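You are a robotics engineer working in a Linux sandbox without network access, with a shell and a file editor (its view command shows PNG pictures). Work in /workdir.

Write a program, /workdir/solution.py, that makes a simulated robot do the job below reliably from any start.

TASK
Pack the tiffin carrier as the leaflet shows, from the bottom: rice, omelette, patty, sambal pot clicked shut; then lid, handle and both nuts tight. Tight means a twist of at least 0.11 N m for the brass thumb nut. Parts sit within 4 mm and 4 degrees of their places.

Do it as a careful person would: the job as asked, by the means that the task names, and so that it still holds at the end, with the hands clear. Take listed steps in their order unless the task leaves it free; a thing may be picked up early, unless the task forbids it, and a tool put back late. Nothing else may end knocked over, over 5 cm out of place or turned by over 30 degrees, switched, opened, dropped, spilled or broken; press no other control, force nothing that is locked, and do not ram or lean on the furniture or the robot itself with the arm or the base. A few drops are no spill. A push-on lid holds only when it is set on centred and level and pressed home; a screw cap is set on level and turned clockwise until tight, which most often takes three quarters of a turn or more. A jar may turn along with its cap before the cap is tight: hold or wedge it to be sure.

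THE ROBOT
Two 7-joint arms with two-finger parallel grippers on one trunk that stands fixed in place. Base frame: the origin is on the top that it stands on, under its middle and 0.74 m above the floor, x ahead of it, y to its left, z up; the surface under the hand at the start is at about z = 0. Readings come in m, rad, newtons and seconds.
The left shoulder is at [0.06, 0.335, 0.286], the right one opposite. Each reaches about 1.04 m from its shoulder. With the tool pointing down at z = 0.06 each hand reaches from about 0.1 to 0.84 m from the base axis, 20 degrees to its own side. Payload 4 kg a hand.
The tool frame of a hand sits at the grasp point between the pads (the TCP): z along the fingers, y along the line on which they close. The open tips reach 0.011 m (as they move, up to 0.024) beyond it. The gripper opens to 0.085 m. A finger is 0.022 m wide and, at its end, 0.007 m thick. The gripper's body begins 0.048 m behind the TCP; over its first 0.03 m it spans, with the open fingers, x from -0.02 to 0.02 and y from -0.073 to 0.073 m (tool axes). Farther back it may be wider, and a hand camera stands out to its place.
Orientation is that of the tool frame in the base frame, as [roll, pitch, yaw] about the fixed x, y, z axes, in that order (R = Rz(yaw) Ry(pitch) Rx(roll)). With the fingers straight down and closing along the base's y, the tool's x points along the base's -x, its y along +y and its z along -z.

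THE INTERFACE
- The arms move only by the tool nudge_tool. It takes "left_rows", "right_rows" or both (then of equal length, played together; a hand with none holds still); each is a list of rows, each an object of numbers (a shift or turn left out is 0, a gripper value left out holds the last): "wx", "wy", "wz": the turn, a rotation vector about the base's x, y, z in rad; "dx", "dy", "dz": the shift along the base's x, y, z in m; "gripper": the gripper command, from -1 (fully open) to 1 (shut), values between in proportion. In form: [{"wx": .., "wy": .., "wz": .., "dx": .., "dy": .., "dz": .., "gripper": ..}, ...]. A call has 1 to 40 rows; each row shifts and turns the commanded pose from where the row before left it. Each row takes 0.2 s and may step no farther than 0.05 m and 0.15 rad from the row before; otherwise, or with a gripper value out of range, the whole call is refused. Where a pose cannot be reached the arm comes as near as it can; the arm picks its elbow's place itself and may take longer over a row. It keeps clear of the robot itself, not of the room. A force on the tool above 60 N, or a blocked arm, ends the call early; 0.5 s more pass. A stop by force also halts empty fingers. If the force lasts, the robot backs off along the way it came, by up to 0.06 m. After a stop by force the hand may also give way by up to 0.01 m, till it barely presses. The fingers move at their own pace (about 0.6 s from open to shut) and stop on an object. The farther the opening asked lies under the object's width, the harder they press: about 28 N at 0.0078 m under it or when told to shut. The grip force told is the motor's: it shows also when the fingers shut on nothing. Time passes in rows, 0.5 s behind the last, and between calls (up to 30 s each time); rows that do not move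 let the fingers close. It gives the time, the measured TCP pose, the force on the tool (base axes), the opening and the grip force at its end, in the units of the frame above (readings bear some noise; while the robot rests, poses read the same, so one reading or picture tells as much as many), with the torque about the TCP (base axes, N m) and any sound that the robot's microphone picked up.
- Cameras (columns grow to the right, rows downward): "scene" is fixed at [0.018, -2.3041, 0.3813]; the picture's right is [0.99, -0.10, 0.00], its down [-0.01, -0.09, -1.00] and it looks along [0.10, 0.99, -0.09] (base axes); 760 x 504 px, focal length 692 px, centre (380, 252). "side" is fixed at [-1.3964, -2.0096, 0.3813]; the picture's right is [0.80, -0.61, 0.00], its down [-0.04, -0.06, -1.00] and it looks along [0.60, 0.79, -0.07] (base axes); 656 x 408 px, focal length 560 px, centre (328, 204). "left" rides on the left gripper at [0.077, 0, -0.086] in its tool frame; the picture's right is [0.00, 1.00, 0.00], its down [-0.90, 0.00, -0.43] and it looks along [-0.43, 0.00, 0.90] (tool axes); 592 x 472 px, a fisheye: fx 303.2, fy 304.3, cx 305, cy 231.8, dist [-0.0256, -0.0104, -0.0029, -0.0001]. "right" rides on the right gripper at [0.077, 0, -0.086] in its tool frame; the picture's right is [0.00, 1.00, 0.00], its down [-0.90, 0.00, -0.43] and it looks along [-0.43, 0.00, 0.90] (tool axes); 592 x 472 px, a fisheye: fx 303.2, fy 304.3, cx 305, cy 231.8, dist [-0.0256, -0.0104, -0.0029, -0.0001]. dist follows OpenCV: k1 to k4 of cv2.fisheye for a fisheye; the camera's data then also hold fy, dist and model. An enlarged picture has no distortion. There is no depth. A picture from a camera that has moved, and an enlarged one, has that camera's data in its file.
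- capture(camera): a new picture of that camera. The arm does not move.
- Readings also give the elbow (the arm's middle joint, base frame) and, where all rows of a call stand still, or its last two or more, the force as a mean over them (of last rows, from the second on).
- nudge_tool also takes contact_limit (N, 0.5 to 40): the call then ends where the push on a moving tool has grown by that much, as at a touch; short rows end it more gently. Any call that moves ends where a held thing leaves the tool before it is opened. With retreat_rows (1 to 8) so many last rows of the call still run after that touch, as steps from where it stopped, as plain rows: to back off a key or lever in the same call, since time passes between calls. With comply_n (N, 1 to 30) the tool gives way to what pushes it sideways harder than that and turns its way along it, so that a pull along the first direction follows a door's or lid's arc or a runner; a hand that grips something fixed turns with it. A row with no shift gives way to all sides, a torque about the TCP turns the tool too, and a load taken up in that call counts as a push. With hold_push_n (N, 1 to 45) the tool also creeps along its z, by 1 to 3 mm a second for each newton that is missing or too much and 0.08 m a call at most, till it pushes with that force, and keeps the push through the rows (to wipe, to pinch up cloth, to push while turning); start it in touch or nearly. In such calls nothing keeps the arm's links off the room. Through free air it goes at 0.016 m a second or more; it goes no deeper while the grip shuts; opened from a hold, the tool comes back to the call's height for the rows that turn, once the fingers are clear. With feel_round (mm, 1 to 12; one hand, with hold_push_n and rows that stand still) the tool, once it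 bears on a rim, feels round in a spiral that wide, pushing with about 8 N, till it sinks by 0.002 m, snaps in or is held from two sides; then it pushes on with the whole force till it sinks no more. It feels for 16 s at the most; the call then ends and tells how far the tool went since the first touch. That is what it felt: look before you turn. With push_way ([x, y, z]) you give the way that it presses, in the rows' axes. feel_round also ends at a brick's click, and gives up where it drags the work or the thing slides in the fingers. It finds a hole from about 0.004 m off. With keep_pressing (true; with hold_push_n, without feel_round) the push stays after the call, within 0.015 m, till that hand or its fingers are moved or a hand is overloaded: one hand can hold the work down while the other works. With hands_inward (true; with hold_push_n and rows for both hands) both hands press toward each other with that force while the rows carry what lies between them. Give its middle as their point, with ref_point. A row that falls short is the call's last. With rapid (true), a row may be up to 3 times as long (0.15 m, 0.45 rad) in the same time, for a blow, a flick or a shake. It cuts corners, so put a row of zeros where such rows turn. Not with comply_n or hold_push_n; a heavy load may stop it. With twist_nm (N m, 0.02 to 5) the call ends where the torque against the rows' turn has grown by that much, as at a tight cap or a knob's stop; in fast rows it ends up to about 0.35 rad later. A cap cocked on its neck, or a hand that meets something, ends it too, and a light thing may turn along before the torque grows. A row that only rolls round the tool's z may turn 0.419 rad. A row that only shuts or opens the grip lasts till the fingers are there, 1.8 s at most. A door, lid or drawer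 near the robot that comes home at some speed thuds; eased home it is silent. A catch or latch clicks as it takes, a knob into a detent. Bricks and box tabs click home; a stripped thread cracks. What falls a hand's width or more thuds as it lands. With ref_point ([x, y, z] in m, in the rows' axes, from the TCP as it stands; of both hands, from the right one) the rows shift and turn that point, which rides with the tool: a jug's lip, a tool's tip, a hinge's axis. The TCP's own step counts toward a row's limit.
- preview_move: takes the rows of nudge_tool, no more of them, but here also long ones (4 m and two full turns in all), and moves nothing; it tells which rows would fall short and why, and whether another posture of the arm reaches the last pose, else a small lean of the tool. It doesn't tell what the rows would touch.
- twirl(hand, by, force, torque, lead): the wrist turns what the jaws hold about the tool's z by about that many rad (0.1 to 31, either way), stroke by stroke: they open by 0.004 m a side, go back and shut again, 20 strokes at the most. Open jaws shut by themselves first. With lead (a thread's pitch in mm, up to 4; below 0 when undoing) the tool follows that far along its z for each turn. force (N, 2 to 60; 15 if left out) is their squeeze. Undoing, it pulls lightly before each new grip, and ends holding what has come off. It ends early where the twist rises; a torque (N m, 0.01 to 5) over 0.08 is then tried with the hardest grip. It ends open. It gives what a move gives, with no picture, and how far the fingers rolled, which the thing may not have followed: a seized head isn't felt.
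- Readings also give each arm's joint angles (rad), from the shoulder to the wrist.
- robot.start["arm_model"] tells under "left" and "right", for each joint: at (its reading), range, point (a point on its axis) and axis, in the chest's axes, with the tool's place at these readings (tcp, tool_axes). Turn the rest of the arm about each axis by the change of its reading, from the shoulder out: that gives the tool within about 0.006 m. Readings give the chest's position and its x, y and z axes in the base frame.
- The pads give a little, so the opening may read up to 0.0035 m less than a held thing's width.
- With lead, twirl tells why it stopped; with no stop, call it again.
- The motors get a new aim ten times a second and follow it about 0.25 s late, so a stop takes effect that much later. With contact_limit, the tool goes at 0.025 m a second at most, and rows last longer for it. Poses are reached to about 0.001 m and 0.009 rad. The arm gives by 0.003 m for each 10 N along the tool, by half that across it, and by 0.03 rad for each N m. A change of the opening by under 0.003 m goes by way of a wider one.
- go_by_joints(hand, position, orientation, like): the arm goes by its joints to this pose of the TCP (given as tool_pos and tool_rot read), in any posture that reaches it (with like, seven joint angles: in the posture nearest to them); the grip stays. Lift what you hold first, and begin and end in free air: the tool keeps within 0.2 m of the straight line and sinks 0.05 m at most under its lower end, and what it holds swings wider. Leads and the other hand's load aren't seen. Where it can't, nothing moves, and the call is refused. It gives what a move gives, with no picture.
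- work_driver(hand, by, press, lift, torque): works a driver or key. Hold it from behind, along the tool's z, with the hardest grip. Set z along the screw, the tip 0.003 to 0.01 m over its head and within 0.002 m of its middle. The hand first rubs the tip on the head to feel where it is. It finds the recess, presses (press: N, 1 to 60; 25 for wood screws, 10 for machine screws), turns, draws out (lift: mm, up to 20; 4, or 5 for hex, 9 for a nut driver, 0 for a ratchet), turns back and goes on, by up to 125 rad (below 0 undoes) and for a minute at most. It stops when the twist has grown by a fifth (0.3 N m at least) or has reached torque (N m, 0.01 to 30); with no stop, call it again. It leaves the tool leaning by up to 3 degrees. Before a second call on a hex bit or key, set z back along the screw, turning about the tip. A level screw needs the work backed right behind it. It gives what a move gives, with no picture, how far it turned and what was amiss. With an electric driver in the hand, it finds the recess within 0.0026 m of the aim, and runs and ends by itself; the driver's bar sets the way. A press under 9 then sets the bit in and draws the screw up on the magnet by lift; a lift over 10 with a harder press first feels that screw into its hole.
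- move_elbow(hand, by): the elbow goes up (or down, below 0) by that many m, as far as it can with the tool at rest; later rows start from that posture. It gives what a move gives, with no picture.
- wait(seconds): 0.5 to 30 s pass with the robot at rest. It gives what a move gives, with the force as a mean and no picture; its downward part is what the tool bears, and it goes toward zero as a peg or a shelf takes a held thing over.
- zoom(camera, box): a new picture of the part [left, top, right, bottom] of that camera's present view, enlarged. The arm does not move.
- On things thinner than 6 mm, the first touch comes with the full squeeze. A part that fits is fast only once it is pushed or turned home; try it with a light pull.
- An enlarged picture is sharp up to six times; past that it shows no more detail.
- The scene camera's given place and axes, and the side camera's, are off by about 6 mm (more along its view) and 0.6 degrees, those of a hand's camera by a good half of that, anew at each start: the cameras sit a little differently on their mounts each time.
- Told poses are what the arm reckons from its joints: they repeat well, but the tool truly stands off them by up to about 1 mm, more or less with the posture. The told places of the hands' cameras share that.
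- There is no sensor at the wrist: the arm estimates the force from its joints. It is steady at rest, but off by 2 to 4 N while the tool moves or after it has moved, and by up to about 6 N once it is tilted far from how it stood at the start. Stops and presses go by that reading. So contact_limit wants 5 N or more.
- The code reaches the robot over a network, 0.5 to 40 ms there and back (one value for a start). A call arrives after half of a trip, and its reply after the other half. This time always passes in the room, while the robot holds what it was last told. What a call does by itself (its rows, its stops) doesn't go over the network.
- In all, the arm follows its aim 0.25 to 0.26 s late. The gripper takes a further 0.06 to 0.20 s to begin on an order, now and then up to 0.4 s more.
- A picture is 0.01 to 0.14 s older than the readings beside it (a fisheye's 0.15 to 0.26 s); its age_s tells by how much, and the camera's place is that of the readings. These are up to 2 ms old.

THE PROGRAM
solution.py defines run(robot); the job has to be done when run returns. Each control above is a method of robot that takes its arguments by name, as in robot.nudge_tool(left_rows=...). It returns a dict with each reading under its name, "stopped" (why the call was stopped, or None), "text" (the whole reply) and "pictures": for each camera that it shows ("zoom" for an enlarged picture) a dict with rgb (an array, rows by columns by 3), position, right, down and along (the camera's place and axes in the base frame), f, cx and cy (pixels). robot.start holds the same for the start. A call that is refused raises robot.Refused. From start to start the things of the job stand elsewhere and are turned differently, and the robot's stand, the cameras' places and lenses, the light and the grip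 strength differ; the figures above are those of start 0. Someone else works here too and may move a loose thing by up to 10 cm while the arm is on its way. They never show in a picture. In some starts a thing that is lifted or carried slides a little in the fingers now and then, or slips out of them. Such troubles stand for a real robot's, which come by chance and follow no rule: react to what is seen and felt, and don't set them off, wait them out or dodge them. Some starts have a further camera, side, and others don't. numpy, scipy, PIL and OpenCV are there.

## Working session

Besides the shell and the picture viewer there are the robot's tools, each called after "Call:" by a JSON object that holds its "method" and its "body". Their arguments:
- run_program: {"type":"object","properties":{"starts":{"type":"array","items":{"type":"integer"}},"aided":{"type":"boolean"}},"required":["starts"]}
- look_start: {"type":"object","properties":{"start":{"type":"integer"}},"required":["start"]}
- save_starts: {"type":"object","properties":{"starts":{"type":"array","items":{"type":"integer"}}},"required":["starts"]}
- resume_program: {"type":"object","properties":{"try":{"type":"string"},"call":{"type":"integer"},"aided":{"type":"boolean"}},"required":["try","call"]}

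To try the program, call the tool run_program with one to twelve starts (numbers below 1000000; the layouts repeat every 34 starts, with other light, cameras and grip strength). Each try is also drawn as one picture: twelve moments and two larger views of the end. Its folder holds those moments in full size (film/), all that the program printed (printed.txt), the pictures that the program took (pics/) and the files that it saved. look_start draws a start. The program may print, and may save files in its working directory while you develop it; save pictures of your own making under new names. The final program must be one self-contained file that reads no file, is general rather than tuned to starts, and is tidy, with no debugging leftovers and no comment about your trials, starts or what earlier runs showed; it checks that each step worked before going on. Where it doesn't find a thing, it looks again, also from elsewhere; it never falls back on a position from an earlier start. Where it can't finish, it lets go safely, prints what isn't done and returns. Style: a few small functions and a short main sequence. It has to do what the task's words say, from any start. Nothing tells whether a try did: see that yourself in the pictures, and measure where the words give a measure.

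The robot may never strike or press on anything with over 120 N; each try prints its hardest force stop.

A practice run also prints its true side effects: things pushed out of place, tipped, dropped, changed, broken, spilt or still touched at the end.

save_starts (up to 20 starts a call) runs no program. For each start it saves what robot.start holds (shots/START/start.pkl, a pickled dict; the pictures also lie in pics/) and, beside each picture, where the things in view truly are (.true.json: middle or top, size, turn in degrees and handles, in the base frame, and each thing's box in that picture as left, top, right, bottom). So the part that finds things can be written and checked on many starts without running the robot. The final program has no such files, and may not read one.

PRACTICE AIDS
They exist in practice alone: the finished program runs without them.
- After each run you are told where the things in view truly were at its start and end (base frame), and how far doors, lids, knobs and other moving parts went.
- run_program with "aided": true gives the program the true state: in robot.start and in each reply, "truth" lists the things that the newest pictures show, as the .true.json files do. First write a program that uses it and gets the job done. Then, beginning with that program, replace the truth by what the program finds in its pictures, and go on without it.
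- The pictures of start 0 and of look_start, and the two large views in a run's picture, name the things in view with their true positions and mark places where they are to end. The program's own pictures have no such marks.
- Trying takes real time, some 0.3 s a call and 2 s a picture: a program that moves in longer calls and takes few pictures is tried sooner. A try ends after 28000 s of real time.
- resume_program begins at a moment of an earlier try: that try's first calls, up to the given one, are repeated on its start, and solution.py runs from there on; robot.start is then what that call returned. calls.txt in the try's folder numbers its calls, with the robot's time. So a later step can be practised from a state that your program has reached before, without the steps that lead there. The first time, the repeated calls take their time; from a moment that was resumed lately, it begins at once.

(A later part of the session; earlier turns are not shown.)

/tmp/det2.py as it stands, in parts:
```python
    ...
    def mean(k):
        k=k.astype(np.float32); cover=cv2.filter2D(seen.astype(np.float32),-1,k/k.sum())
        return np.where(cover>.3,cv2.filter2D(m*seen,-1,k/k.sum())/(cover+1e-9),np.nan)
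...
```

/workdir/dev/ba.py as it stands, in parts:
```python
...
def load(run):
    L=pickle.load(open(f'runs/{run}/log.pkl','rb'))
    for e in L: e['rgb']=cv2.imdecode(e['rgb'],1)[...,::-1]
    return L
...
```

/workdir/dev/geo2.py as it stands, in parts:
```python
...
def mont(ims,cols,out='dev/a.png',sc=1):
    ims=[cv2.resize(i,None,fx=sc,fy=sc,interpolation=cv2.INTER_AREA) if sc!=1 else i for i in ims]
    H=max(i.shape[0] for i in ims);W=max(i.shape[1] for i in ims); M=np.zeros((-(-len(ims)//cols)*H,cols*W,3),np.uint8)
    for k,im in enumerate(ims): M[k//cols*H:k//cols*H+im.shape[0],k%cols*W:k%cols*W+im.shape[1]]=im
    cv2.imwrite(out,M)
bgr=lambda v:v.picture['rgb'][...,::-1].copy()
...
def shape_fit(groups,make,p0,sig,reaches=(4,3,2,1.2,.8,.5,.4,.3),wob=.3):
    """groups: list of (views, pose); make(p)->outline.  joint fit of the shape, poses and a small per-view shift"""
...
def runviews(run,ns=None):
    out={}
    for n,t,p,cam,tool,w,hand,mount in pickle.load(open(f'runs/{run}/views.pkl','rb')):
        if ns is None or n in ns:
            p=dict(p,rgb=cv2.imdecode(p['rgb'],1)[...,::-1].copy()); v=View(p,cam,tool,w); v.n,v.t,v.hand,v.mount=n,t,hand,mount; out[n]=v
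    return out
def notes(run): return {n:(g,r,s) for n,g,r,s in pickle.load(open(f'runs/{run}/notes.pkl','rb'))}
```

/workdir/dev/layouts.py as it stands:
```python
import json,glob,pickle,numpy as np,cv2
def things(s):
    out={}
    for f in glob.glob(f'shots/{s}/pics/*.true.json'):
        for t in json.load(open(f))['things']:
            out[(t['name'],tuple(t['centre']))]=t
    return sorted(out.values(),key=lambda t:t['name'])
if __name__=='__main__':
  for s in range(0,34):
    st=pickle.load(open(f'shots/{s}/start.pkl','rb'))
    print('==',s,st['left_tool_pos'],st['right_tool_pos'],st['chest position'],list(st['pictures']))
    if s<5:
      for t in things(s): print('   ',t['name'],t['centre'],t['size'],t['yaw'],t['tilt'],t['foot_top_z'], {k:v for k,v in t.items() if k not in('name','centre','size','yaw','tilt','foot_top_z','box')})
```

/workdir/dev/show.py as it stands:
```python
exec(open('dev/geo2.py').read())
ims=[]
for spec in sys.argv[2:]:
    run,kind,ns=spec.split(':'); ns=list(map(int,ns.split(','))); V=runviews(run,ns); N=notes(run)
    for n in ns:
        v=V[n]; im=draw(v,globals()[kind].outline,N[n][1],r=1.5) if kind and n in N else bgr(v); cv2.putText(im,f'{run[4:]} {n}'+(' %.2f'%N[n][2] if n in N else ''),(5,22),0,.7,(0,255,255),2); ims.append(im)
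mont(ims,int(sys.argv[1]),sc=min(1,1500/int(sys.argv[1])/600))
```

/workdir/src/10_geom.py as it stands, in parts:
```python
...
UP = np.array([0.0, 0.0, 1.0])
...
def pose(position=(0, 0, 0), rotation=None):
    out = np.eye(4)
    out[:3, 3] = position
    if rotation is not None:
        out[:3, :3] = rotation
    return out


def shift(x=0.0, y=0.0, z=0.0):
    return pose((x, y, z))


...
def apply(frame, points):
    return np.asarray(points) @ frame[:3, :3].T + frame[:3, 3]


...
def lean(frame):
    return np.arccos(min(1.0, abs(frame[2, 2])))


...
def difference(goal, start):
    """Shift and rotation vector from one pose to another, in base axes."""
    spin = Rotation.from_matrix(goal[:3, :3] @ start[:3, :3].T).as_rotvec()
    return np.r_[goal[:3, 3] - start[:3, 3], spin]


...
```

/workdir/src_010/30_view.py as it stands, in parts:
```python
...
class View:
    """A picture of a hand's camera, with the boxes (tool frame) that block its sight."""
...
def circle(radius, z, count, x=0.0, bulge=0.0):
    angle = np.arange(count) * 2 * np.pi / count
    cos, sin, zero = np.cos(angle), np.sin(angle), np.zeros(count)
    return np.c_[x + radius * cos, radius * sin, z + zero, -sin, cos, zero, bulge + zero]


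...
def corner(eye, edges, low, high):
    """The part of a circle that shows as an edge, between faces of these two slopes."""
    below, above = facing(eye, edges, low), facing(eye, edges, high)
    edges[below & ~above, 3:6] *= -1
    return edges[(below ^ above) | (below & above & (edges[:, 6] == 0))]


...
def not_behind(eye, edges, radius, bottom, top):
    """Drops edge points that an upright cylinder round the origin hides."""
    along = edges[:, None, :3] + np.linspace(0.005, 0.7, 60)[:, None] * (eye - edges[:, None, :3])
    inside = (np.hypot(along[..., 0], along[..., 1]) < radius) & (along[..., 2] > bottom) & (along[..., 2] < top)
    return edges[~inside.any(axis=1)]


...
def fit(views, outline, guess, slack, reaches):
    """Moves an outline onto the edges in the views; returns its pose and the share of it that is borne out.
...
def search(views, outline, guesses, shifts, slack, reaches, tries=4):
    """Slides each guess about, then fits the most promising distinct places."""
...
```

```bash
cd /workdir; for s in 31 5 28; do echo == $s; awk '/PACK sambal pot/{p=1} /PACK lid/{p=0} p' runs/012_start$s/out.txt | grep -v ONCARRIER | cut -c1-190 | head -42; done
```

```text
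== 31
[640 1027s] PACK sambal pot
[640 1027s]  plan sambal pot right lean 0 
[646 1038s]   locate sambal pot 0.76 at [ 371.19 -289.51    7.26] tilt 0.5 | err [-0.7   0.49] foot 8 tilt 0 moved 1.0
[650 1045s]   squeeze w 47.6 g 25.9
[657 1054s]   hold 0.69 [-0.11 -0.03 -8.88 -0.07  0.03 -0.  ] at [372.08 115.91 293.31] tilt 0.5 | err [-0.86 -0.  ] foot 294 tilt 0 g 25.7
[660 1057s]   locate tin 0.58 at [372.59 116.7  140.19] tilt 1.2 | err [0.45 0.24] foot 139 tilt 0 dyaw -0.3 moved 1.0
[663 1059s]   hold 0.69 [ 0.14 -0.04 -0.13 -0.09 -0.15 -0.  ] at [372.46 115.71 254.98] tilt 0.6 | err [-0.41 -0.26] foot 256 tilt 0 g 25.7
[668 1067s]   hold 0.66 [ 0.2   0.01 -0.15  0.03 -0.28  0.  ] at [371.81 117.07 154.32] tilt 0.4 | err [-0.15 -0.85] foot 155 tilt 1 g 25.7
[670 1070s]   lower -1.3 F [0.3, 0.3, 3.2] off [0.55 0.27] stop
[674 1074s]   locate sambal pot 0.82 at [372.9  117.13 141.61] tilt 1.0 | err [-0.95 -0.72] foot 143 tilt 0 moved 0.2
[679 1078s]   locate sambal pot 0.77 at [373.62 117.34 142.44] tilt 0.5 | err [-0.31 -0.59] foot 143 tilt 0 moved 1.2
[681 1080s]   locate pot lid 0.40 at [376.07 110.43 160.02] tilt 0.4 | err [205.09 354.46] foot 0 tilt 16 moved 7.5
[681 1080s]  seated [  1.31  -0.89 133.55   0.61  -0.59 119.89]
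[681 1080s] PACK pot lid
[681 1080s]  plan pot lid right lean 25 relay
[686 1090s]   locate pot lid 0.91 at [ 172.06 -243.67    6.3 ] tilt 15.5 | err [-0.41  0.31] foot 0 tilt 16 moved 1.0
[686 1090s]  plan pot lid right lean 29 relay
[691 1099s]   locate pot lid 0.92 at [ 172.36 -243.64    6.5 ] tilt 15.7 | err [-0.13  0.35] foot 0 tilt 16 moved 0.3
[695 1106s]   squeeze w 48.4 g 25.3
[696 1107s]  set down [378.11 -64.76  33.6 ]
[702 1121s]   lower 0.3 F [2.2, 2.7, 1.5] off [-0.31  0.86] stop
[704 1124s]  plan pot lid right lean 0 
[709 1134s]   locate pot lid 0.97 at [378.37 -53.57   8.2 ] tilt 0.1 | err [0.37 0.43] foot 8 tilt 0 moved 0.6
[712 1140s]   squeeze w 48.1 g 25.8
[717 1146s]   hold 0.89 [ 0.01 -0.02  0.19  0.02  0.07 -0.  ] at [372.58 117.01 306.38] tilt 0.2 | err [-0.4   0.03] foot 306 tilt 0 g 25.8
[720 1149s]   locate sambal pot 0.88 at [373.36 116.86 141.69] tilt 1.2 | err [-0.52 -0.93] foot 143 tilt 0 moved 0.5
[722 1150s]   hold 0.89 [-0.05  0.03  0.01  0.09  0.16  0.  ] at [372.98 116.96 255.1 ] tilt 0.4 | err [-0.05 -0.01] foot 255 tilt 1 g 25.8
[727 1157s]   hold 0.76 [ 0.06 -0.03 -0.03  0.   -0.14  0.  ] at [373.62 116.31 172.46] tilt 0.5 | err [0.64 0.35] foot 172 tilt 1 g 25.7
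[729 1160s]   lower 0.9 F [0.1, -0.4, 2.9] off [0.34 0.39] stop
[730 1161s]   ! nudge_tool snap 
[735 1166s]   locate pot lid 0.41 at [372.   116.05 156.18] tilt 0.2 | err [-2.02 -1.95] foot 160 tilt 0 moved 3.5
[740 1170s]   locate pot lid 0.96 at [373.78 118.37 160.36] tilt 0.5 | err [-0.19  0.42] foot 160 tilt 0 moved 1.5
[742 1172s]  seated [  0.97   0.74 148.11  -0.45   0.38 129.97]
== 5
[580 901s] PACK sambal pot
[580 901s]  plan sambal pot right lean 0 
[586 913s]   locate sambal pot 0.77 at [ 379.37 -410.78    7.28] tilt 0.4 | err [0.46 0.2 ] foot 8 tilt 0 moved 2.0
[589 919s]   squeeze w 48.0 g 26.5
[595 928s]   hold 0.54 [ 1.51 -0.26 -0.52 -0.18  0.02  0.11] at [340.33  28.29 301.77] tilt 0.2 | err [-1.71 -0.7 ] foot 303 tilt 1 g 26.5
[598 930s]   locate tin 0.69 at [342.52  29.3  138.43] tilt 0.3 | err [0.47 0.21] foot 139 tilt 0 dyaw 0.3 moved 0.6
[600 931s]   hold 0.53 [ 0.27  0.11 -0.51  0.03 -0.02  0.  ] at [340.27  29.25 254.06] tilt 0.2 | err [-1.77 -0.74] foot 256 tilt 1 g 26.9
[604 938s]   hold 0.57 [-0.09  0.11  0.17  0.02 -1.4   0.11] at [342.8   29.21 154.62] tilt 1.3 | err [-0.99 -0.61] foot 156 tilt 1 g 26.6
[607 942s]   lower -2.1 F [1.0, -0.6, 5.7] off [1.25 0.79] 
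[611 946s]   locate sambal pot 0.81 at [344.13  30.45 141.05] tilt 1.2 | err [-0.68 -0.38] foot 143 tilt 0 moved 0.4
[616 950s]   locate sambal pot 0.77 at [344.88  30.67 142.52] tilt 0.6 | err [-0.01 -0.27] foot 143 tilt 0 moved 2.7
[618 952s]   locate pot lid 0.46 at [349.61  31.56 159.97] tilt 0.2 | err [ 54.59 495.57] foot -1 tilt 11 moved 5.6
[618 952s]  seated [ -1.01  -1.41 133.05   0.48  -1.13  60.51]
[618 952s] PACK pot lid
[618 952s]  plan pot lid right lean 11 
[625 964s]   locate pot lid 0.82 at [ 295.2  -463.4     4.98] tilt 10.2 | err [ 0.19 -0.37] foot -1 tilt 11 moved 1.4
[631 971s]   squeeze w 48.0 g 26.6
[638 983s]   hold 0.77 [ 0.58  0.03  0.44 -0.07 -0.81 -0.4 ] at [343.54  30.47 305.93] tilt 0.7 | err [0.58 0.53] foot 305 tilt 1 g 26.9
[641 985s]   locate sambal pot 0.85 at [344.3   30.45 141.06] tilt 1.4 | err [-0.48 -0.35] foot 143 tilt 0 moved 0.2
[643 986s]   hold 0.80 [-0.01  0.05  0.01 -0.03 -0.16 -0.  ] at [343.46  30.16 255.63] tilt 0.9 | err [0.52 0.22] foot 255 tilt 1 g 26.8
[649 994s]   hold 0.86 [-0.08 -0.01  0.23  0.02 -0.09  0.  ] at [344.21  30.46 172.76] tilt 0.4 | err [0.24 0.49] foot 172 tilt 1 g 27.0
[652 998s]   ! nudge_tool snap stopped in row 4 (right hand): the force on the tool changed by as much as was asked; the commanded pose now lies on the row's line, as far along as the tool g
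[652 998s]   lower 0.9 F [-0.5, 1.0, -0.5] off [ 0.22 -0.26] stop
[658 1005s]   locate pot lid 0.61 at [344.34  30.02 158.29] tilt 0.2 | err [-0.68  0.01] foot 160 tilt 0 moved 1.9
[663 1009s]   locate pot lid 0.82 at [345.06  30.74 160.48] tilt 0.7 | err [0.1 0.8] foot 160 tilt 0 moved 0.8
[665 1010s]  seated [ -1.32  -0.98 150.28  -0.35   0.1   59.42]
== 28
[391 561s] PACK sambal pot
[391 561s]  plan sambal pot right lean 0 
[397 569s]   locate sambal pot 0.78 at [ 405.3  -359.21    7.4 ] tilt 0.5 | err [ 0.41 -0.22] foot 8 tilt 0 moved 1.4
[402 577s]   squeeze w 47.9 g 33.1
[408 585s]   hold 0.59 [ 0.95 -0.09 -0.83 -0.18 -0.37 -0.  ] at [302.24 -51.08 301.26] tilt 0.5 | err [ 0.34 -0.03] foot 302 tilt 1 g 32.6
[411 588s]   locate tin 0.88 at [302.59 -49.7  138.9 ] tilt 0.1 | err [0.63 0.31] foot 139 tilt 0 dyaw -0.0 moved 0.6
[413 589s]   hold 0.62 [ 0.73 -0.01 -0.61 -0.16 -0.48 -0.  ] at [301.69 -51.13 253.65] tilt 0.8 | err [-1.14 -1.11] foot 255 tilt 1 g 32.5
[419 598s]   hold 0.70 [ 0.27  0.02 -0.26 -0.04 -0.51  0.  ] at [302.73 -48.64 154.57] tilt 0.4 | err [-0.18 -0.67] foot 156 tilt 2 g 32.1
[421 601s]   lower -1.9 F [-0.7, -0.7, -0.1] off [-0.22 -0.27] stop
[425 604s]   locate sambal pot 0.79 at [302.65 -50.18 141.21] tilt 1.4 | err [-0.13 -0.98] foot 143 tilt 0 moved 0.2
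[430 609s]   locate sambal pot 0.80 at [303.02 -49.27 142.61] tilt 0.8 | err [ 0.15 -0.18] foot 143 tilt 0 moved 0.6
[432 610s]   locate pot lid 0.46 at [303.39 -49.46 159.95] tilt 0.2 | err [ 58.41 315.54] foot 8 tilt 0 moved 1.0
[432 610s]  seated [  0.53  -0.78 133.24   2.06  -0.16 169.93]
[432 610s] PACK pot lid
[432 610s]  plan pot lid right lean 23 relay
[438 620s]   locate pot lid 0.96 at [ 246.26 -365.31    8.2 ] tilt 0.4 | err [ 1.23 -0.3 ] foot 8 tilt 0 moved 1.5
[443 627s]   squeeze w 47.9 g 32.8
[444 629s]  set down [ 461.93 -418.58   34.69]
[450 642s]   lower 0.2 F [-1.1, -2.9, 2.3] off [-0.03  0.28] stop
[452 644s]  plan pot lid right lean 0 
[457 652s]   locate pot lid 0.97 at [ 459.42 -417.93    8.24] tilt 0.0 | err [0.42 0.07] foot 8 tilt 0 moved 0.4
[462 659s]   squeeze w 47.9 g 32.6
[466 667s]   ! go_by_joints thud stopped (right hand): the held thing left the tool; the commanded pose is now the measured one
Trouble: stopped (right hand): the held thing left the tool; the commanded pose is now the measured one
[472 672s]   locate pot lid 0.45 at [307.2  -47.05 159.95] tilt 0.2 | err [-125.78  229.94] foot 8 tilt 0 moved 5.5
[472 672s]  on carrier? True 0.45
[472 672s] PACK pot lid
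[472 672s]  plan pot lid right lean 0 
[478 681s]   locate pot lid 0.52 at [308.66 -45.07 159.9 ] tilt 0.3 | err [-124.33  231.9 ] foot 8 tilt 0 moved 2.5
Trouble: the fingers have no proper hold on the pot lid
[490 695s]   locate pot lid 0.45 at [305.03 -50.5  159.94] tilt 0.2 | err [-127.95  226.5 ] foot 8 tilt 0 moved 2.4
[490 695s]  on carrier? True 0.45
[490 695s] PACK pot lid
[490 695s]  plan pot lid left lean 0 
[499 718s]   locate pot lid 0.41 at [306.28 -56.22 159.92] tilt 0.2 | err [-126.71  220.78] foot 8 tilt 0 moved 5.9
Trouble: the fingers have no proper hold on the pot lid
[516 748s]   locate pot lid 0.46 at [308.25 -48.56 159.96] tilt 0.2 | err [-124.74  228.43] foot 8 tilt 0 moved 5.8
[516 748s]  on carrier? True 0.46
[516 748s] PACK pot lid
[516 748s]  plan pot lid right lean 0 
[521 758s]   locate pot lid 0.50 at [309.73 -47.87 159.93] tilt 0.0 | err [-123.27  229.12] foot 8 tilt 0 moved 1.6
Trouble: the fingers have no proper hold on the pot lid
```

```bash
cd /workdir; cat > dev/stats.py <<'E'
import sys,glob,re,numpy as np,collections
np.set_printoptions(precision=1,suppress=True,linewidth=200)
num=lambda s:np.array([float(x) for x in s.split()])
D=collections.defaultdict(lambda:collections.defaultdict(list))
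for r in sorted(sum([glob.glob(f'runs/{a}*') for a in sys.argv[1:]],[])):
    T=open(r+'/out.txt').read().split('\n'); kind=None; hold=None; low=None
    for l in T:
        m=re.match(r'\[(\d+) (\d+)s\]\s+(.*)',l)
        if not m: continue
        s=m[3]
        if s.startswith('PACK'): kind=s[5:]; hold=None
        if s.startswith('set down'): hold=None
        if s.startswith('hold'):
            g=re.search(r'hold (\S+) .* at \[(.*?)\].*err \[(.*?)\] foot (\S+)',s)
            if g: hold=(float(g[1]),num(g[3]),num(g[2])[2]-float(g[4]))
        if s.startswith('lower') and hold:
            g=re.search(r'lower (\S+) F .* off \[(.*?)\]',s); d=D[kind]; d['hscore'].append(hold[0]); d['herr'].append(np.linalg.norm(hold[1])); d['hz'].append(hold[2]); d['dz'].append(float(g[1])); d['off'].append(np.linalg.norm(num(g[2]))); low=1
        elif s.startswith('locate') and low:
            g=re.search(r'(\S+) at \[(.*?)\].*err \[(.*?)\] foot (\S+)',s); low=None
            if g: d=D[kind]; d['lscore'].append(float(g[1])); d['lerr'].append(np.linalg.norm(num(g[3]))); d['lz'].append(num(g[2])[2]-float(g[4]))
for k,d in D.items():
    print(k,len(d['herr']),' '.join('%s %s'%(n,'/'.join('%.2f'%x if 'score' in n else '%.1f'%x for x in np.percentile(v,[0,50,100]))) for n,v in d.items()))
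E
python dev/stats.py 012; python dev/calls.py 012_start5 604-611
```

```text
tin 44 hscore 0.46/0.64/0.75 herr 0.2/0.7/1.3 hz -1.2/-0.1/4.1 dz -2.4/-0.6/57.9 off 0.0/0.6/1.2 lscore 0.55/0.75/0.89 lerr 0.1/0.7/1.5 lz -2.8/-0.7/1.6
rice 10 hscore 0.68/0.74/0.89 herr 0.3/0.5/2.4 hz -2.0/0.2/0.6 dz 0.8/1.4/2.2 off 0.1/0.6/0.9 lscore 0.45/0.66/0.76 lerr 0.3/1.1/1.9 lz 0.5/1.2/2.1
omelette 12 hscore 0.41/0.94/0.98 herr 0.2/0.5/0.8 hz -1.0/0.3/2.0 dz 0.6/1.4/2.3 off 0.1/0.3/0.9 lscore 0.59/0.86/0.94 lerr 0.2/0.6/1.6 lz 0.3/0.9/2.1
patty 10 hscore 0.58/0.77/0.83 herr 0.1/0.5/1.1 hz -1.2/-0.3/0.3 dz 1.0/1.4/2.6 off 0.2/0.5/1.4 lscore 0.54/0.86/0.90 lerr 0.4/0.6/1.8 lz 0.8/1.0/2.4
sambal pot 10 hscore 0.57/0.70/0.75 herr 0.4/0.9/1.7 hz -1.7/-1.1/-0.2 dz -2.3/-1.4/-0.6 off 0.1/0.7/1.5 lscore 0.77/0.80/0.83 lerr 0.3/0.9/1.2 lz -2.0/-1.4/-0.8
pot lid 9 hscore 0.56/0.77/0.96 herr 0.3/0.7/1.0 hz -0.2/0.6/0.8 dz 0.1/0.9/1.3 off 0.0/0.4/0.7 lscore 0.41/0.61/0.98 lerr 0.2/0.7/6.6 lz -4.6/-1.4/0.6
lid 9 hscore 0.65/0.78/0.84 herr 0.2/0.5/1.1 hz -0.8/-0.3/0.7 dz -1.0/-0.9/-0.4 off 0.4/0.6/0.9 lscore 0.76/0.86/0.89 lerr 0.1/0.6/1.1 lz -0.9/-0.6/-0.4
handle 9 hscore 0.56/0.65/0.74 herr 0.5/1.0/1.4 hz -0.6/0.3/1.3 dz -2.1/-0.6/1.2 off 0.2/0.5/0.8 lscore 0.42/0.48/0.52 lerr 0.2/0.6/1.4 lz -2.0/-0.7/0.9
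nut 18 hscore 0.55/0.74/0.83 herr 0.0/0.9/1.5 hz -1.7/-0.7/0.1 dz -1.7/-0.8/-0.2 off 0.1/0.4/0.8 lscore 0.62/0.69/0.73 lerr 0.0/0.4/0.9 lz -1.2/-0.3/0.4
--
604 zoom     
605 nudge_tool 2 rows [-1.  0.  0.] [ 0.5 -1.   0. ]  -> t939.2 r [342.3  29.9 183.7] [179.7  -1.   33.5] w48.0 g26.2 F[ 0.3  1.  -2. ]    
606 nudge_tool 2 rows [1. 0. 0.] [ 0.  -0.5  0. ]  -> t940.1 r [343.8  30.1 183.4] [179.4  -1.4  33.5] w48.0 g27.2 F[ 1.   1.4 -2. ]    
607 nudge_tool 4 rows [ -0.5  -0.1 -17.9] [ 0.2  0.1 -0.2] {'contact_limit': 9} -> t941.5 r [344.5  30.8 169.4] [179.7  -1.6  33.6] w48.0 g26.5 F[ 1.  -0.6  5.7]    
608 nudge_tool 3 rows [0. 0. 0.] [0. 0. 0.] grip 57.0  -> t943.4 r [344.5  30.9 169.4] [179.7  -1.6  33.6] w57.6 g0.1 F[ 1.4  0.1 -0.7]    
609 nudge_tool 4 rows [-1.3 -0.5 50. ] [0. 0. 0.]  -> t944.7 r [342.5  29.5 215.5] [179.3  -1.3  33.1] w57.6 g0.0 F[-0.2  0.2 -1.3]    
610 wait     
611 zoom     
```

```bash
cd /workdir; python dev/show.py 4 012_start5:POT:595,604,611,616 012_start31:POT:657,668,674,679
```

```text
(no output)
```

View /workdir/dev/a.png

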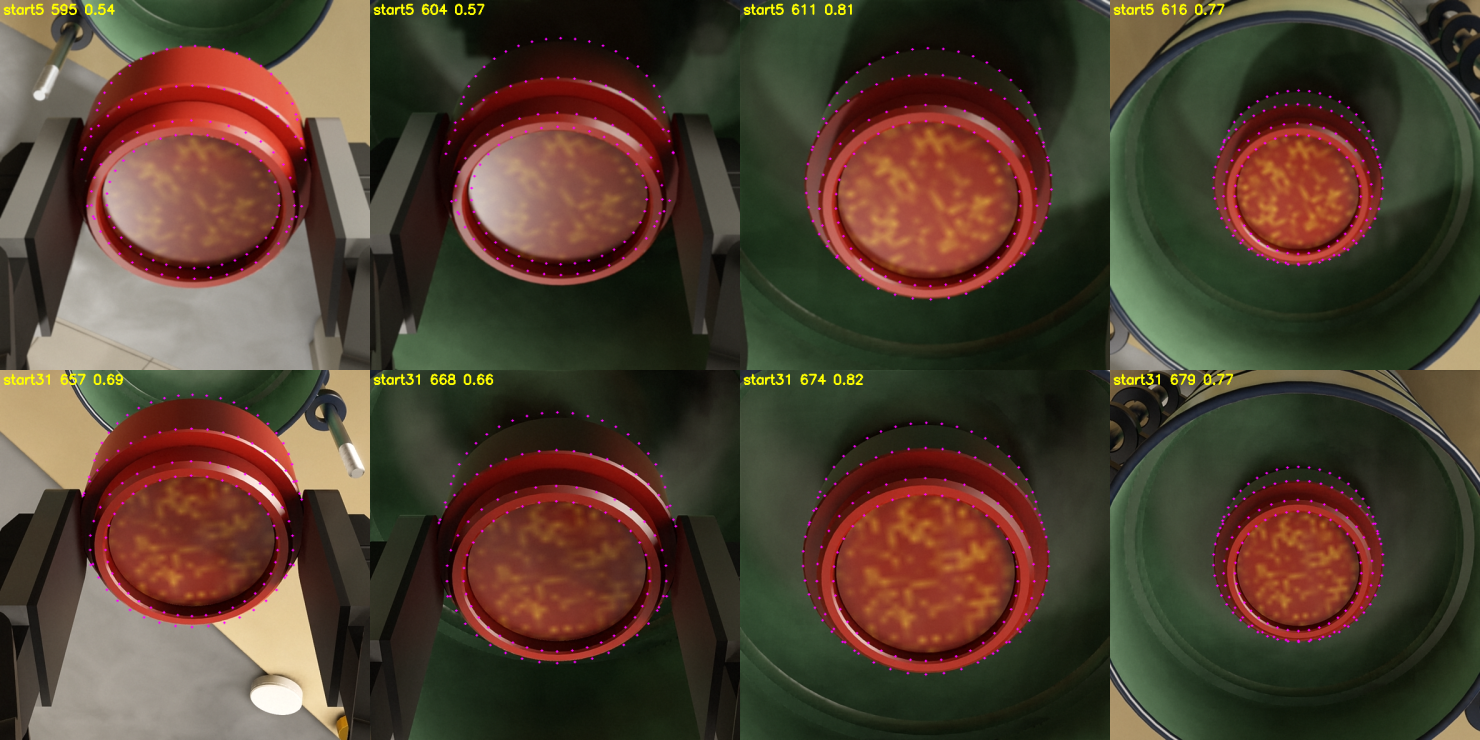

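```bash
cd /workdir; cat > dev/t_pot.py <<'E'
exec(open('dev/geo2.py').read())
import re
G=[];H=[]
for r in sorted(glob.glob('runs/012_*')):
    r=r[5:]; T=open(f'runs/{r}/out.txt').read().split('\n'); ns=[];hs=[]; kind=None
    for l in T:
        m=re.match(r'\[(\d+) \d+s\]\s+(.*)',l)
        if not m: continue
        if m[2].startswith('PACK'): kind=m[2][5:]
        if kind=='sambal pot' and m[2].startswith('locate sambal pot') and 'tilt 0 moved' in l: ns.append(int(m[1]))
        if kind=='sambal pot' and m[2].startswith('hold'): hs.append(int(m[1]))
    V=runviews(r,ns+hs); N=notes(r)
    for n in ns+hs:
        v=V[n]; t=[t for t in v.t if t['name']=='sambal pot'][0]
        (G if n in ns else H).append((r,n,v,pose((*t['centre'][:2],t['foot_top_z'][0])),N[n][0]))
pickle.dump([[(r,n,v.picture,v.camera,v.tool,v.screens,p,g) for r,n,v,p,g in X] for X in (G,H)],open('/tmp/pot.pkl','wb')); print(len(G),len(H))
ims=[bgr(G[i][2]) for i in (0,4)]; mont(ims,2)
E
python dev/t_pot.py
```

```text
30 30
```

View /workdir/dev/a.png

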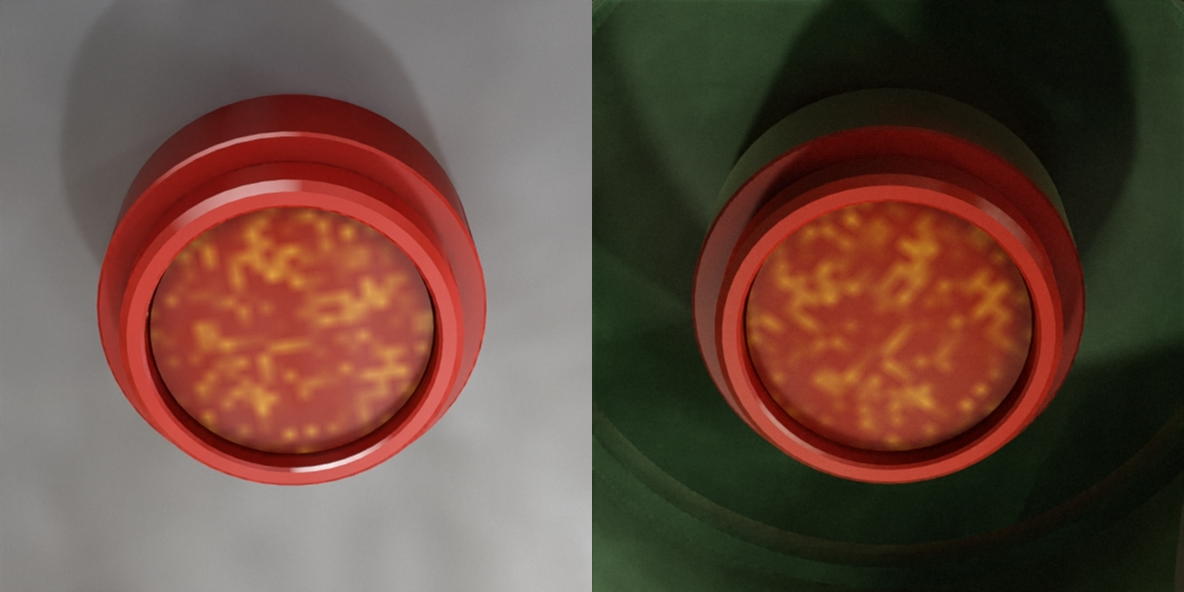

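```bash
cd /workdir; cat > dev/t_pot2.py <<'E'
exec(open('dev/geo2.py').read())
G,H=[[(r,n,View(p,c,t,s),P,g) for r,n,p,c,t,s,P,g in X] for X in pickle.load(open('/tmp/pot.pkl','rb'))]
def make(p):
    def o(eye):
        up=circle(p['rs'],p['zs'],48); lo=circle(p['rf'],p['zf'],48)
        return np.vstack([not_behind(eye,np.vstack([up,corner(eye,lo,-90,0)]),20.3,17.5,23),circle(p['r1'],p['z1'],36),circle(p['r3'],p['z3'],36)])
    return o
groups=[([v],P) for r,n,v,P,g in G]
p,poses,_=shape_fit(groups,make,dict(rs=24,zs=17,rf=24,zf=0,r1=20.5,z1=23,r3=17.4,z3=23),{},reaches=(1.2,.8,.5,.4,.3),wob=.05) if 0 else (None,None,None)
import io,contextlib
b=io.StringIO()
with contextlib.redirect_stdout(b): p,poses,_=shape_fit(groups,make,dict(rs=24,zs=17,rf=24,zf=0,r1=20.5,z1=23,r3=17.4,z3=23),{},reaches=(1.5,1.2,.8,.5,.4,.3),wob=.05)
print(b.getvalue().split('\n')[0]); E=np.array([difference(a,g[1])[:3]*1e3 for a,g in zip(poses,groups)]); print('rms',np.sqrt((E**2).mean(0)))
for name,o in (('old',pot_outline),('new',make(p))):
    for tag,X,slack in (('rest',G,(3,3,.7,1.5,1.5,0)),('hand',H,(2,2,2,1,2,0))):
        R=[fit([v],o,shift(.0005,.0005,-.001)@P,slack,(2,1.5,1,.7,.5)) for r,n,v,P,g in X]; E=np.array([np.r_[(apply(a,UP*.012)-apply(x[3],UP*.012))*1e3,np.degrees(lean(a)),s] for (a,s),x in zip(R,X)])
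        print(name,tag,'xy rms %.2f max %.2f z mean %.2f sd %.2f tilt %.2f score %.2f min %.2f'%(np.sqrt((E[:,:2]**2).sum(1).mean()),np.linalg.norm(E[:,:2],axis=1).max(),E[:,2].mean(),E[:,2].std(),E[:,3].mean(),E[:,4].mean(),E[:,4].min()))
E
python dev/t_pot2.py
```

```text
{'rs': 24.0, 'zs': 16.01, 'rf': 24.02, 'zf': 1.42, 'r1': 20.52, 'z1': 22.34, 'r3': 17.44, 'z3': 22.86} inl 0.94 wob [0. 0. 0.]
rms [0.52 0.41 0.  ]
old rest xy rms 0.69 max 1.20 z mean -1.09 sd 0.11 tilt 0.64 score 0.78 min 0.42
old hand xy rms 0.94 max 1.48 z mean -1.12 sd 0.58 tilt 0.45 score 0.62 min 0.40
new rest xy rms 0.71 max 1.44 z mean -0.50 sd 0.25 tilt 0.19 score 0.81 min 0.38
new hand xy rms 0.75 max 1.37 z mean -0.27 sd 0.93 tilt 0.62 score 0.76 min 0.41
```

```bash
cd /workdir; awk '/PACK rice/{p=1} p' runs/012_start10/out.txt | grep -v "ONCARRIER\|^Trouble" | cut -c1-170 | head -24; echo; awk '/PACK patty/{p=1} p' runs/012_start7/out.txt | cut -c1-170 | head -12
```

```text
[60 98s] PACK rice
[60 98s]  plan rice left lean 34 relay
[65 107s]   locate rice 0.71 at [148.62 261.63   0.15] tilt 0.1 | err [-0.41 -0.37] foot 0 tilt 0 moved 1.6
[77 123s]   squeeze w 55.0 g 3.5
[78 124s]   ! nudge_tool  stopped in row 4 (left hand): the held thing left the tool; the commanded pose is now the measured one
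[96 151s] survey 12 board [337.54 -87.2    0.1 ] frame [310.72 -74.67   1.22]
[96 151s] PACK rice
[96 151s]  plan rice left lean 34 relay
[102 174s]   locate rice 0.69 at [148.47 260.6    0.33] tilt 0.0 | err [-0.53 -0.41] foot 0 tilt 0 moved 2.2
[102 174s]  plan rice left lean 34 relay
[107 182s]   locate rice 0.71 at [148.64 260.8    0.25] tilt 0.3 | err [-0.43 -0.2 ] foot 0 tilt 0 moved 0.3
[118 197s]   squeeze w 55.0 g 3.5
[119 198s]   ! nudge_tool  stopped in row 3 (left hand): the held thing left the tool; the commanded pose is now the measured one
[137 225s] survey 12 board [337.5  -86.93   0.02] frame [310.72 -74.67   1.22]
[137 225s] PACK rice
[137 225s]  plan rice left lean 45 relay
[143 247s]   locate rice 0.50 at [148.47 260.55  -0.14] tilt 0.4 | err [-0.47 -0.53] foot 0 tilt 0 moved 1.1
[154 262s]   squeeze w 55.4 g 3.5
[155 263s]   ! nudge_tool  stopped in row 3 (left hand): the held thing left the tool; the commanded pose is now the measured one
[174 290s] survey 12 board [337.55 -86.75   0.08] frame [310.72 -74.67   1.22]
[174 290s] PACK rice
[174 290s]  plan rice left lean 45 relay
[180 319s]   locate rice 0.50 at [148.68 259.7    0.13] tilt 0.2 | err [-0.28 -0.34] foot 0 tilt 0 moved 1.3
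[180 319s]  plan rice left lean 35 relay

[288 429s] PACK patty
[288 429s]  plan patty right lean 34 relay
[299 462s]   locate patty 0.64 at [  12.27 -218.46    0.04] tilt 0.6 | err [ 0.37 -0.5 ] foot 0 tilt 0 moved 1.1
[307 473s]   ! nudge_tool  stopped in row 3 (right hand): the held thing left the tool; the commanded pose is now the measured one
[307 473s]   squeeze w 50.5 g 3.1
[308 475s]  set down [166.27 101.97  34.5 ]
Trouble: the right arm fell short
[314 481s]  set down [   6.5 -216.4   26.6]
[319 490s]   lower 1.9 F [0.5, -0.1, -1.6] off [-0.3  0.6] 
Trouble: the right arm fell short
Trouble: the right arm fell short
Trouble: the right arm fell short
```

```bash
cd /workdir; python dev/calls.py 012_start10 66-79 | cut -c1-230; python dev/calls.py 012_start7 295-330 | cut -c1-330
```

```text
--
66 nudge_tool 2 rows [2. 1. 0.] [0. 0. 0.]  -> t108.4 l [182.7 256.   67.4] [-180.    34.3   -9.9] w72.5 g0.1 F[3.  0.6 0.5]    
67 nudge_tool 2 rows [-1.  0.  0.] [0. 0. 0.]  -> t109.3 l [181.7 256.3  67.5] [-180.    34.3   -9.9] w72.5 g0.1 F[3.3 1.3 1.1]    
68 nudge_tool 11 rows [-27.7   4.4 -41.6] [ 0.  -0.  -0.1] {'contact_limit': 9} -> t112.0 l [153.4 260.9  25. ] [-180.    34.4  -10.4] w72.2 g0.0 F[ 3.2 -0.1  1.4]    
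69 nudge_tool 2 rows [0. 0. 1.] [0.  0.  0.5]  -> t112.9 l [153.7 260.8  26.2] [-180.    34.4   -9.9] w72.5 g0.1 F[ 2.7  0.2 -0.2]    
70 nudge_tool 3 rows [0. 0. 0.] [0. 0. 0.] grip 59.9  -> t114.2 l [153.7 260.8  26.2] [-180.    34.4   -9.9] w60.5 g0.1 F[ 3.3  0.5 -0.5]    
71 nudge_tool 3 rows [0. 0. 0.] [0. 0. 0.] grip 54.7  -> t115.5 l [153.7 260.8  26.2] [-180.    34.4   -9.9] w55.8 g0.8 F[ 3.2  0.5 -0.6]    
72 nudge_tool 3 rows [0. 0. 0.] [0. 0. 0.] grip 59.4  -> t116.8 l [153.7 260.8  26.2] [-180.    34.4   -9.9] w59.7 g0.1 F[ 3.2  0.1 -0.5]    
73 nudge_tool 3 rows [0. 0. 0.] [0. 0. 0.] grip 54.2  -> t118.1 l [153.8 260.8  26.2] [-180.    34.4   -9.9] w55.4 g1.4 F[ 3.1  0.1 -0.2]    
74 nudge_tool 3 rows [0. 0. 0.] [0. 0. 0.] grip 58.9  -> t119.2 l [153.8 260.8  26.1] [-180.    34.4   -9.9] w59.3 g0.1 F[3.1 0.  0. ]    
75 nudge_tool 3 rows [0. 0. 0.] [0. 0. 0.] grip 53.7  -> t120.6 l [153.8 260.8  26.1] [-180.    34.4   -9.9] w55.4 g2.0 F[3.3 0.3 0.4]    
76 nudge_tool 3 rows [0. 0. 0.] [0. 0. 0.] grip 58.4  -> t121.7 l [153.8 260.8  26.1] [-180.    34.4   -9.9] w58.1 g0.1 F[3.3 0.9 0.4]    
77 nudge_tool 3 rows [0. 0. 0.] [0. 0. 0.] grip 53.2  -> t123.0 l [153.8 260.8  26.1] [-180.    34.4   -9.9] w55.0 g3.5 F[3.  1.1 0.4]    
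78 nudge_tool 5 rows [27.8 -4.8 41.3] [0. 0. 0.]  -> t124.1 l [164.5 259.3  41.8] [-180.    34.4   -9.9] w53.0 g0.1 F[2.4 2.5 1. ] stopped in row 4 (left hand): the held thing left the tool; the commanded pose is now the    
79 wait     
--
295 go_by_joints [355.2 -38.3 330. ] like [0.78, 0.26, 0.0, 1.47, -0.0, 1.4, 1.4] -> t453.5 r [355.9 -38.6 330. ] [-179.9    0.1  124.9] w84.7 g0.2 F[-0.9 -1.4 -1.8] J[0.75, 0.26, -0.03, 1.49, 0.01, 1.4, 1.4]    
296 go_by_joints [ -20.6 -205.8  330. ] like [2.48, 0.04, 0.0, 1.92, 0.18, 1.75, 0.29] -> t458.4 r [ -20.5 -205.8  330.1] [-180.    34.3  160.1] w84.7 g0.1 F[ 1.8  0.  -1.8] J[2.35, 0.04, -0.14, 1.92, 0.17, 1.75, 0.28]    
297 nudge_tool 9 rows [  -0.1    0.  -262.5] [ 0.  -0.1 -0.1] grip 67.7  -> t460.8 r [ -19.7 -206.1   67.3] [179.9  34.7 159.9] w68.0 g0.1 F[ 0.7  0.  -2.4]    
298 wait     
299 zoom     
300 nudge_tool 2 rows [ 0. -1.  0.] [0.  0.5 0. ]  -> t463.0 r [ -21.1 -207.1   67.7] [-179.9   34.1  160. ] w68.0 g0.0 F[ 0.6 -0.1 -2. ]    
301 nudge_tool 2 rows [2. 0. 0.] [0. 0. 0.]  -> t463.9 r [ -18.8 -206.6   67.6] [-179.9   34.1  160. ] w68.0 g0.1 F[ 0.3  0.  -1.9]    
302 nudge_tool 10 rows [ 25.6  -9.9 -41. ] [0.2 0.2 0.1] {'contact_limit': 9} -> t466.4 r [   7.8 -217.3   26.4] [180.   33.7 159.9] w68.0 g0.0 F[-0.7  0.7 -1.8]    
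303 nudge_tool 2 rows [-1.  1.  0.] [0. 0. 0.]  -> t467.4 r [   6.7 -216.5   26.5] [180.   33.7 159.9] w68.0 g0.0 F[-0.2  0.8 -1.8]    
304 nudge_tool 3 rows [0. 0. 0.] [0. 0. 0.] grip 55.1  -> t468.9 r [   6.7 -216.5   26.5] [180.   33.7 159.9] w54.7 g0.0 F[-0.3  0.9 -1.6]    
305 nudge_tool 3 rows [0. 0. 0.] [0. 0. 0.] grip 49.9  -> t470.3 r [   6.7 -216.5   26.5] [179.9  33.7 159.9] w50.5 g1.7 F[-0.4  0.7 -1.8]    
306 nudge_tool 3 rows [0. 0. 0.] [0. 0. 0.] grip 54.6  -> t471.6 r [   6.7 -216.5   26.4] [179.9  33.7 159.9] w54.3 g0.0 F[-0.4  0.6 -2. ]    
307 nudge_tool 3 rows [0. 0. 0.] [0. 0. 0.] grip 49.4  -> t473.3 r [   6.5 -216.4   26.6] [180.   33.7 159.9] w50.5 g3.1 F[ 0.   0.2 -2.7] stopped in row 3 (right hand): the held thing left the tool; the commanded pose is now the   
308 nudge_tool 5 rows [-26.1   9.5  41.6] [0. 0. 0.]  -> t474.9 r [ -19.9 -206.7   68.4] [-180.    33.6  159.9] w50.5 g2.6 F[-0.1  0.6 -3.1]    
309 nudge_tool 7 rows [  0.    0.  261.6] [0. 0. 0.]  -> t476.9 r [ -19.6 -207.2  330.1] [180.   33.5 159.9] w50.5 g2.2 F[ 0.6  0.  -1.3]    
310 go_by_joints [-79.5  61.7 330. ] like [1.9, 0.26, 0.0, 1.47, -0.0, 1.4, 0.17]   it found no way there; nothing moved 
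311 nudge_tool 10 rows [-59.9 268.9  -0.1] [ 22.2  25.9 -39.8]  -> t478.3 r [ -37.2 -126.6  329.8] [177.3  23.8 146.5] w50.5 g2.9 F[-0.2  0.6 -1.2]    ["right hand out of reach, approached as far as the arm can: row 4 (row 4: the arm would meet the robot's body; short by 0.028 m and 0.087 rad)"]
312 nudge_tool 7 rows [-42.3 188.3   0.2] [ 15.8  18.3 -27.7]  -> t479.0 r [ -37.2 -127.   329.8] [177.2  23.8 146.6] w50.5 g3.1 F[ 0.   0.7 -1.6]    ["right hand out of reach, approached as far as the arm can: row 1 (row 1: the arm would meet the robot's body; short by 0.028 m and 0.087 rad)"]
313 wait     
314 wait     
315 go_by_joints [ -19.6 -206.9  330. ] like [2.48, 0.03, 0.0, 1.93, 0.18, 1.75, 0.29] -> t482.2 r [ -19.4 -207.2  330.3] [179.8  33.6 159.8] w50.5 g2.9 F[ 0.2  1.3 -1.6] J[2.28, 0.03, -0.21, 1.93, 0.17, 1.75, 0.27]    
316 nudge_tool 8 rows [  -0.2    0.3 -212.1] [-0.2 -0.   0. ]  -> t484.3 r [ -19.1 -206.8  117.5] [180.   33.9 160. ] w50.5 g2.2 F[-1.7  0.8 -0.8]    
317 nudge_tool 7 rows [ -0.5  -0.1 -49.3] [ 0.1  0.2 -0.1] {'contact_limit': 9} -> t486.8 r [ -20.2 -207.1   69. ] [179.9  33.8 160. ] w50.5 g2.8 F[ 0.2  0.4 -1.8]    
318 nudge_tool 6 rows [ 26.7  -9.3 -30.4] [-0.   0.1 -0.1] {'contact_limit': 9} -> t489.0 r [   7.2 -217.1   38.1] [180.   33.7 160. ] w50.5 g2.2 F[-0.7  1.1 -1.4]    
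319 nudge_tool 3 rows [ -0.7   0.7 -10. ] [ 0. -0. -0.]  -> t490.2 r [   6.2 -215.8   28.5] [179.9  33.7 160. ] w50.5 g2.5 F[ 0.5 -0.1 -1.6]    
320 nudge_tool 3 rows [0. 0. 0.] [0. 0. 0.] grip 60.7  -> t491.5 r [   6.2 -215.8   28.5] [179.9  33.7 159.5] w60.8 g0.0 F[ 0.9  0.  -1.4]    
321 nudge_tool 4 rows [-26.    9.6  41.6] [0. 0. 0.]  -> t492.9 r [ -19.8 -206.1   70.3] [179.9  33.7 159.5] w60.8 g0.1 F[ 1.2  0.8 -1.1]    
322 nudge_tool 7 rows [  0.    0.  259.7] [0. 0. 0.]  -> t494.8 r [ -19.5 -206.2  330.7] [180.   33.2 159.7] w60.8 g0.1 F[-1.3  0.  -1.8]    
323 nudge_tool 1 rows [-0.3  0.1 -0.7] [-0.1 -0.5 -0.2]  -> t495.5 r [ -19.7 -206.   329.2] [-179.8   34.   159.8] w60.8 g0.0 F[-0.8 -0.2 -0.8]    
324 go_by_joints [-135.3   37.7  380. ] like [2.05, 0.25, 0.0, 1.33, 0.0, 1.56, 0.55]   it found no way there; nothing moved 
325 nudge_tool 10 rows [-115.6  243.7   50.8] [ 14.9  30.6 -10.6]  -> t497.1 r [ -65.  -110.3  349.5] [179.3  20.9 155. ] w60.8 g0.1 F[ 0.  -0.4 -1.7]    ["right hand out of reach, approached as far as the arm can: row 5 (row 5: the arm would meet the robot's body; short by 0.027 m and 0.07 rad)"]
326 nudge_tool 6 rows [-70.3 148.   30.5] [ 9.2 18.8 -6.3]  -> t497.8 r [ -65.4 -110.7  349.5] [179.2  20.9 155. ] w60.8 g0.0 F[-0.2  0.2 -1.7]    ["right hand out of reach, approached as far as the arm can: row 1 (row 1: the arm would meet the robot's body; short by 0.028 m and 0.07 rad)"]
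327 wait     
328 wait     
329 go_by_joints [-66.7  65.9 380. ] like [1.87, 0.25, 0.0, 1.33, 0.0, 1.56, 0.65]   it found no way there; nothing moved 
330 nudge_tool 6 rows [ -1.3 176.6  30.6] [  9.9  18.4 -10.2]  -> t500.6 r [ -65.4 -110.7  349.4] [179.3  20.9 155. ] w60.8 g0.1 F[-0.2  0.4 -1.7]    ["right hand out of reach, approached as far as the arm can: row 1 (row 1: the arm would meet the robot's body; short by 0.03 m and 0.07 rad)"]
```

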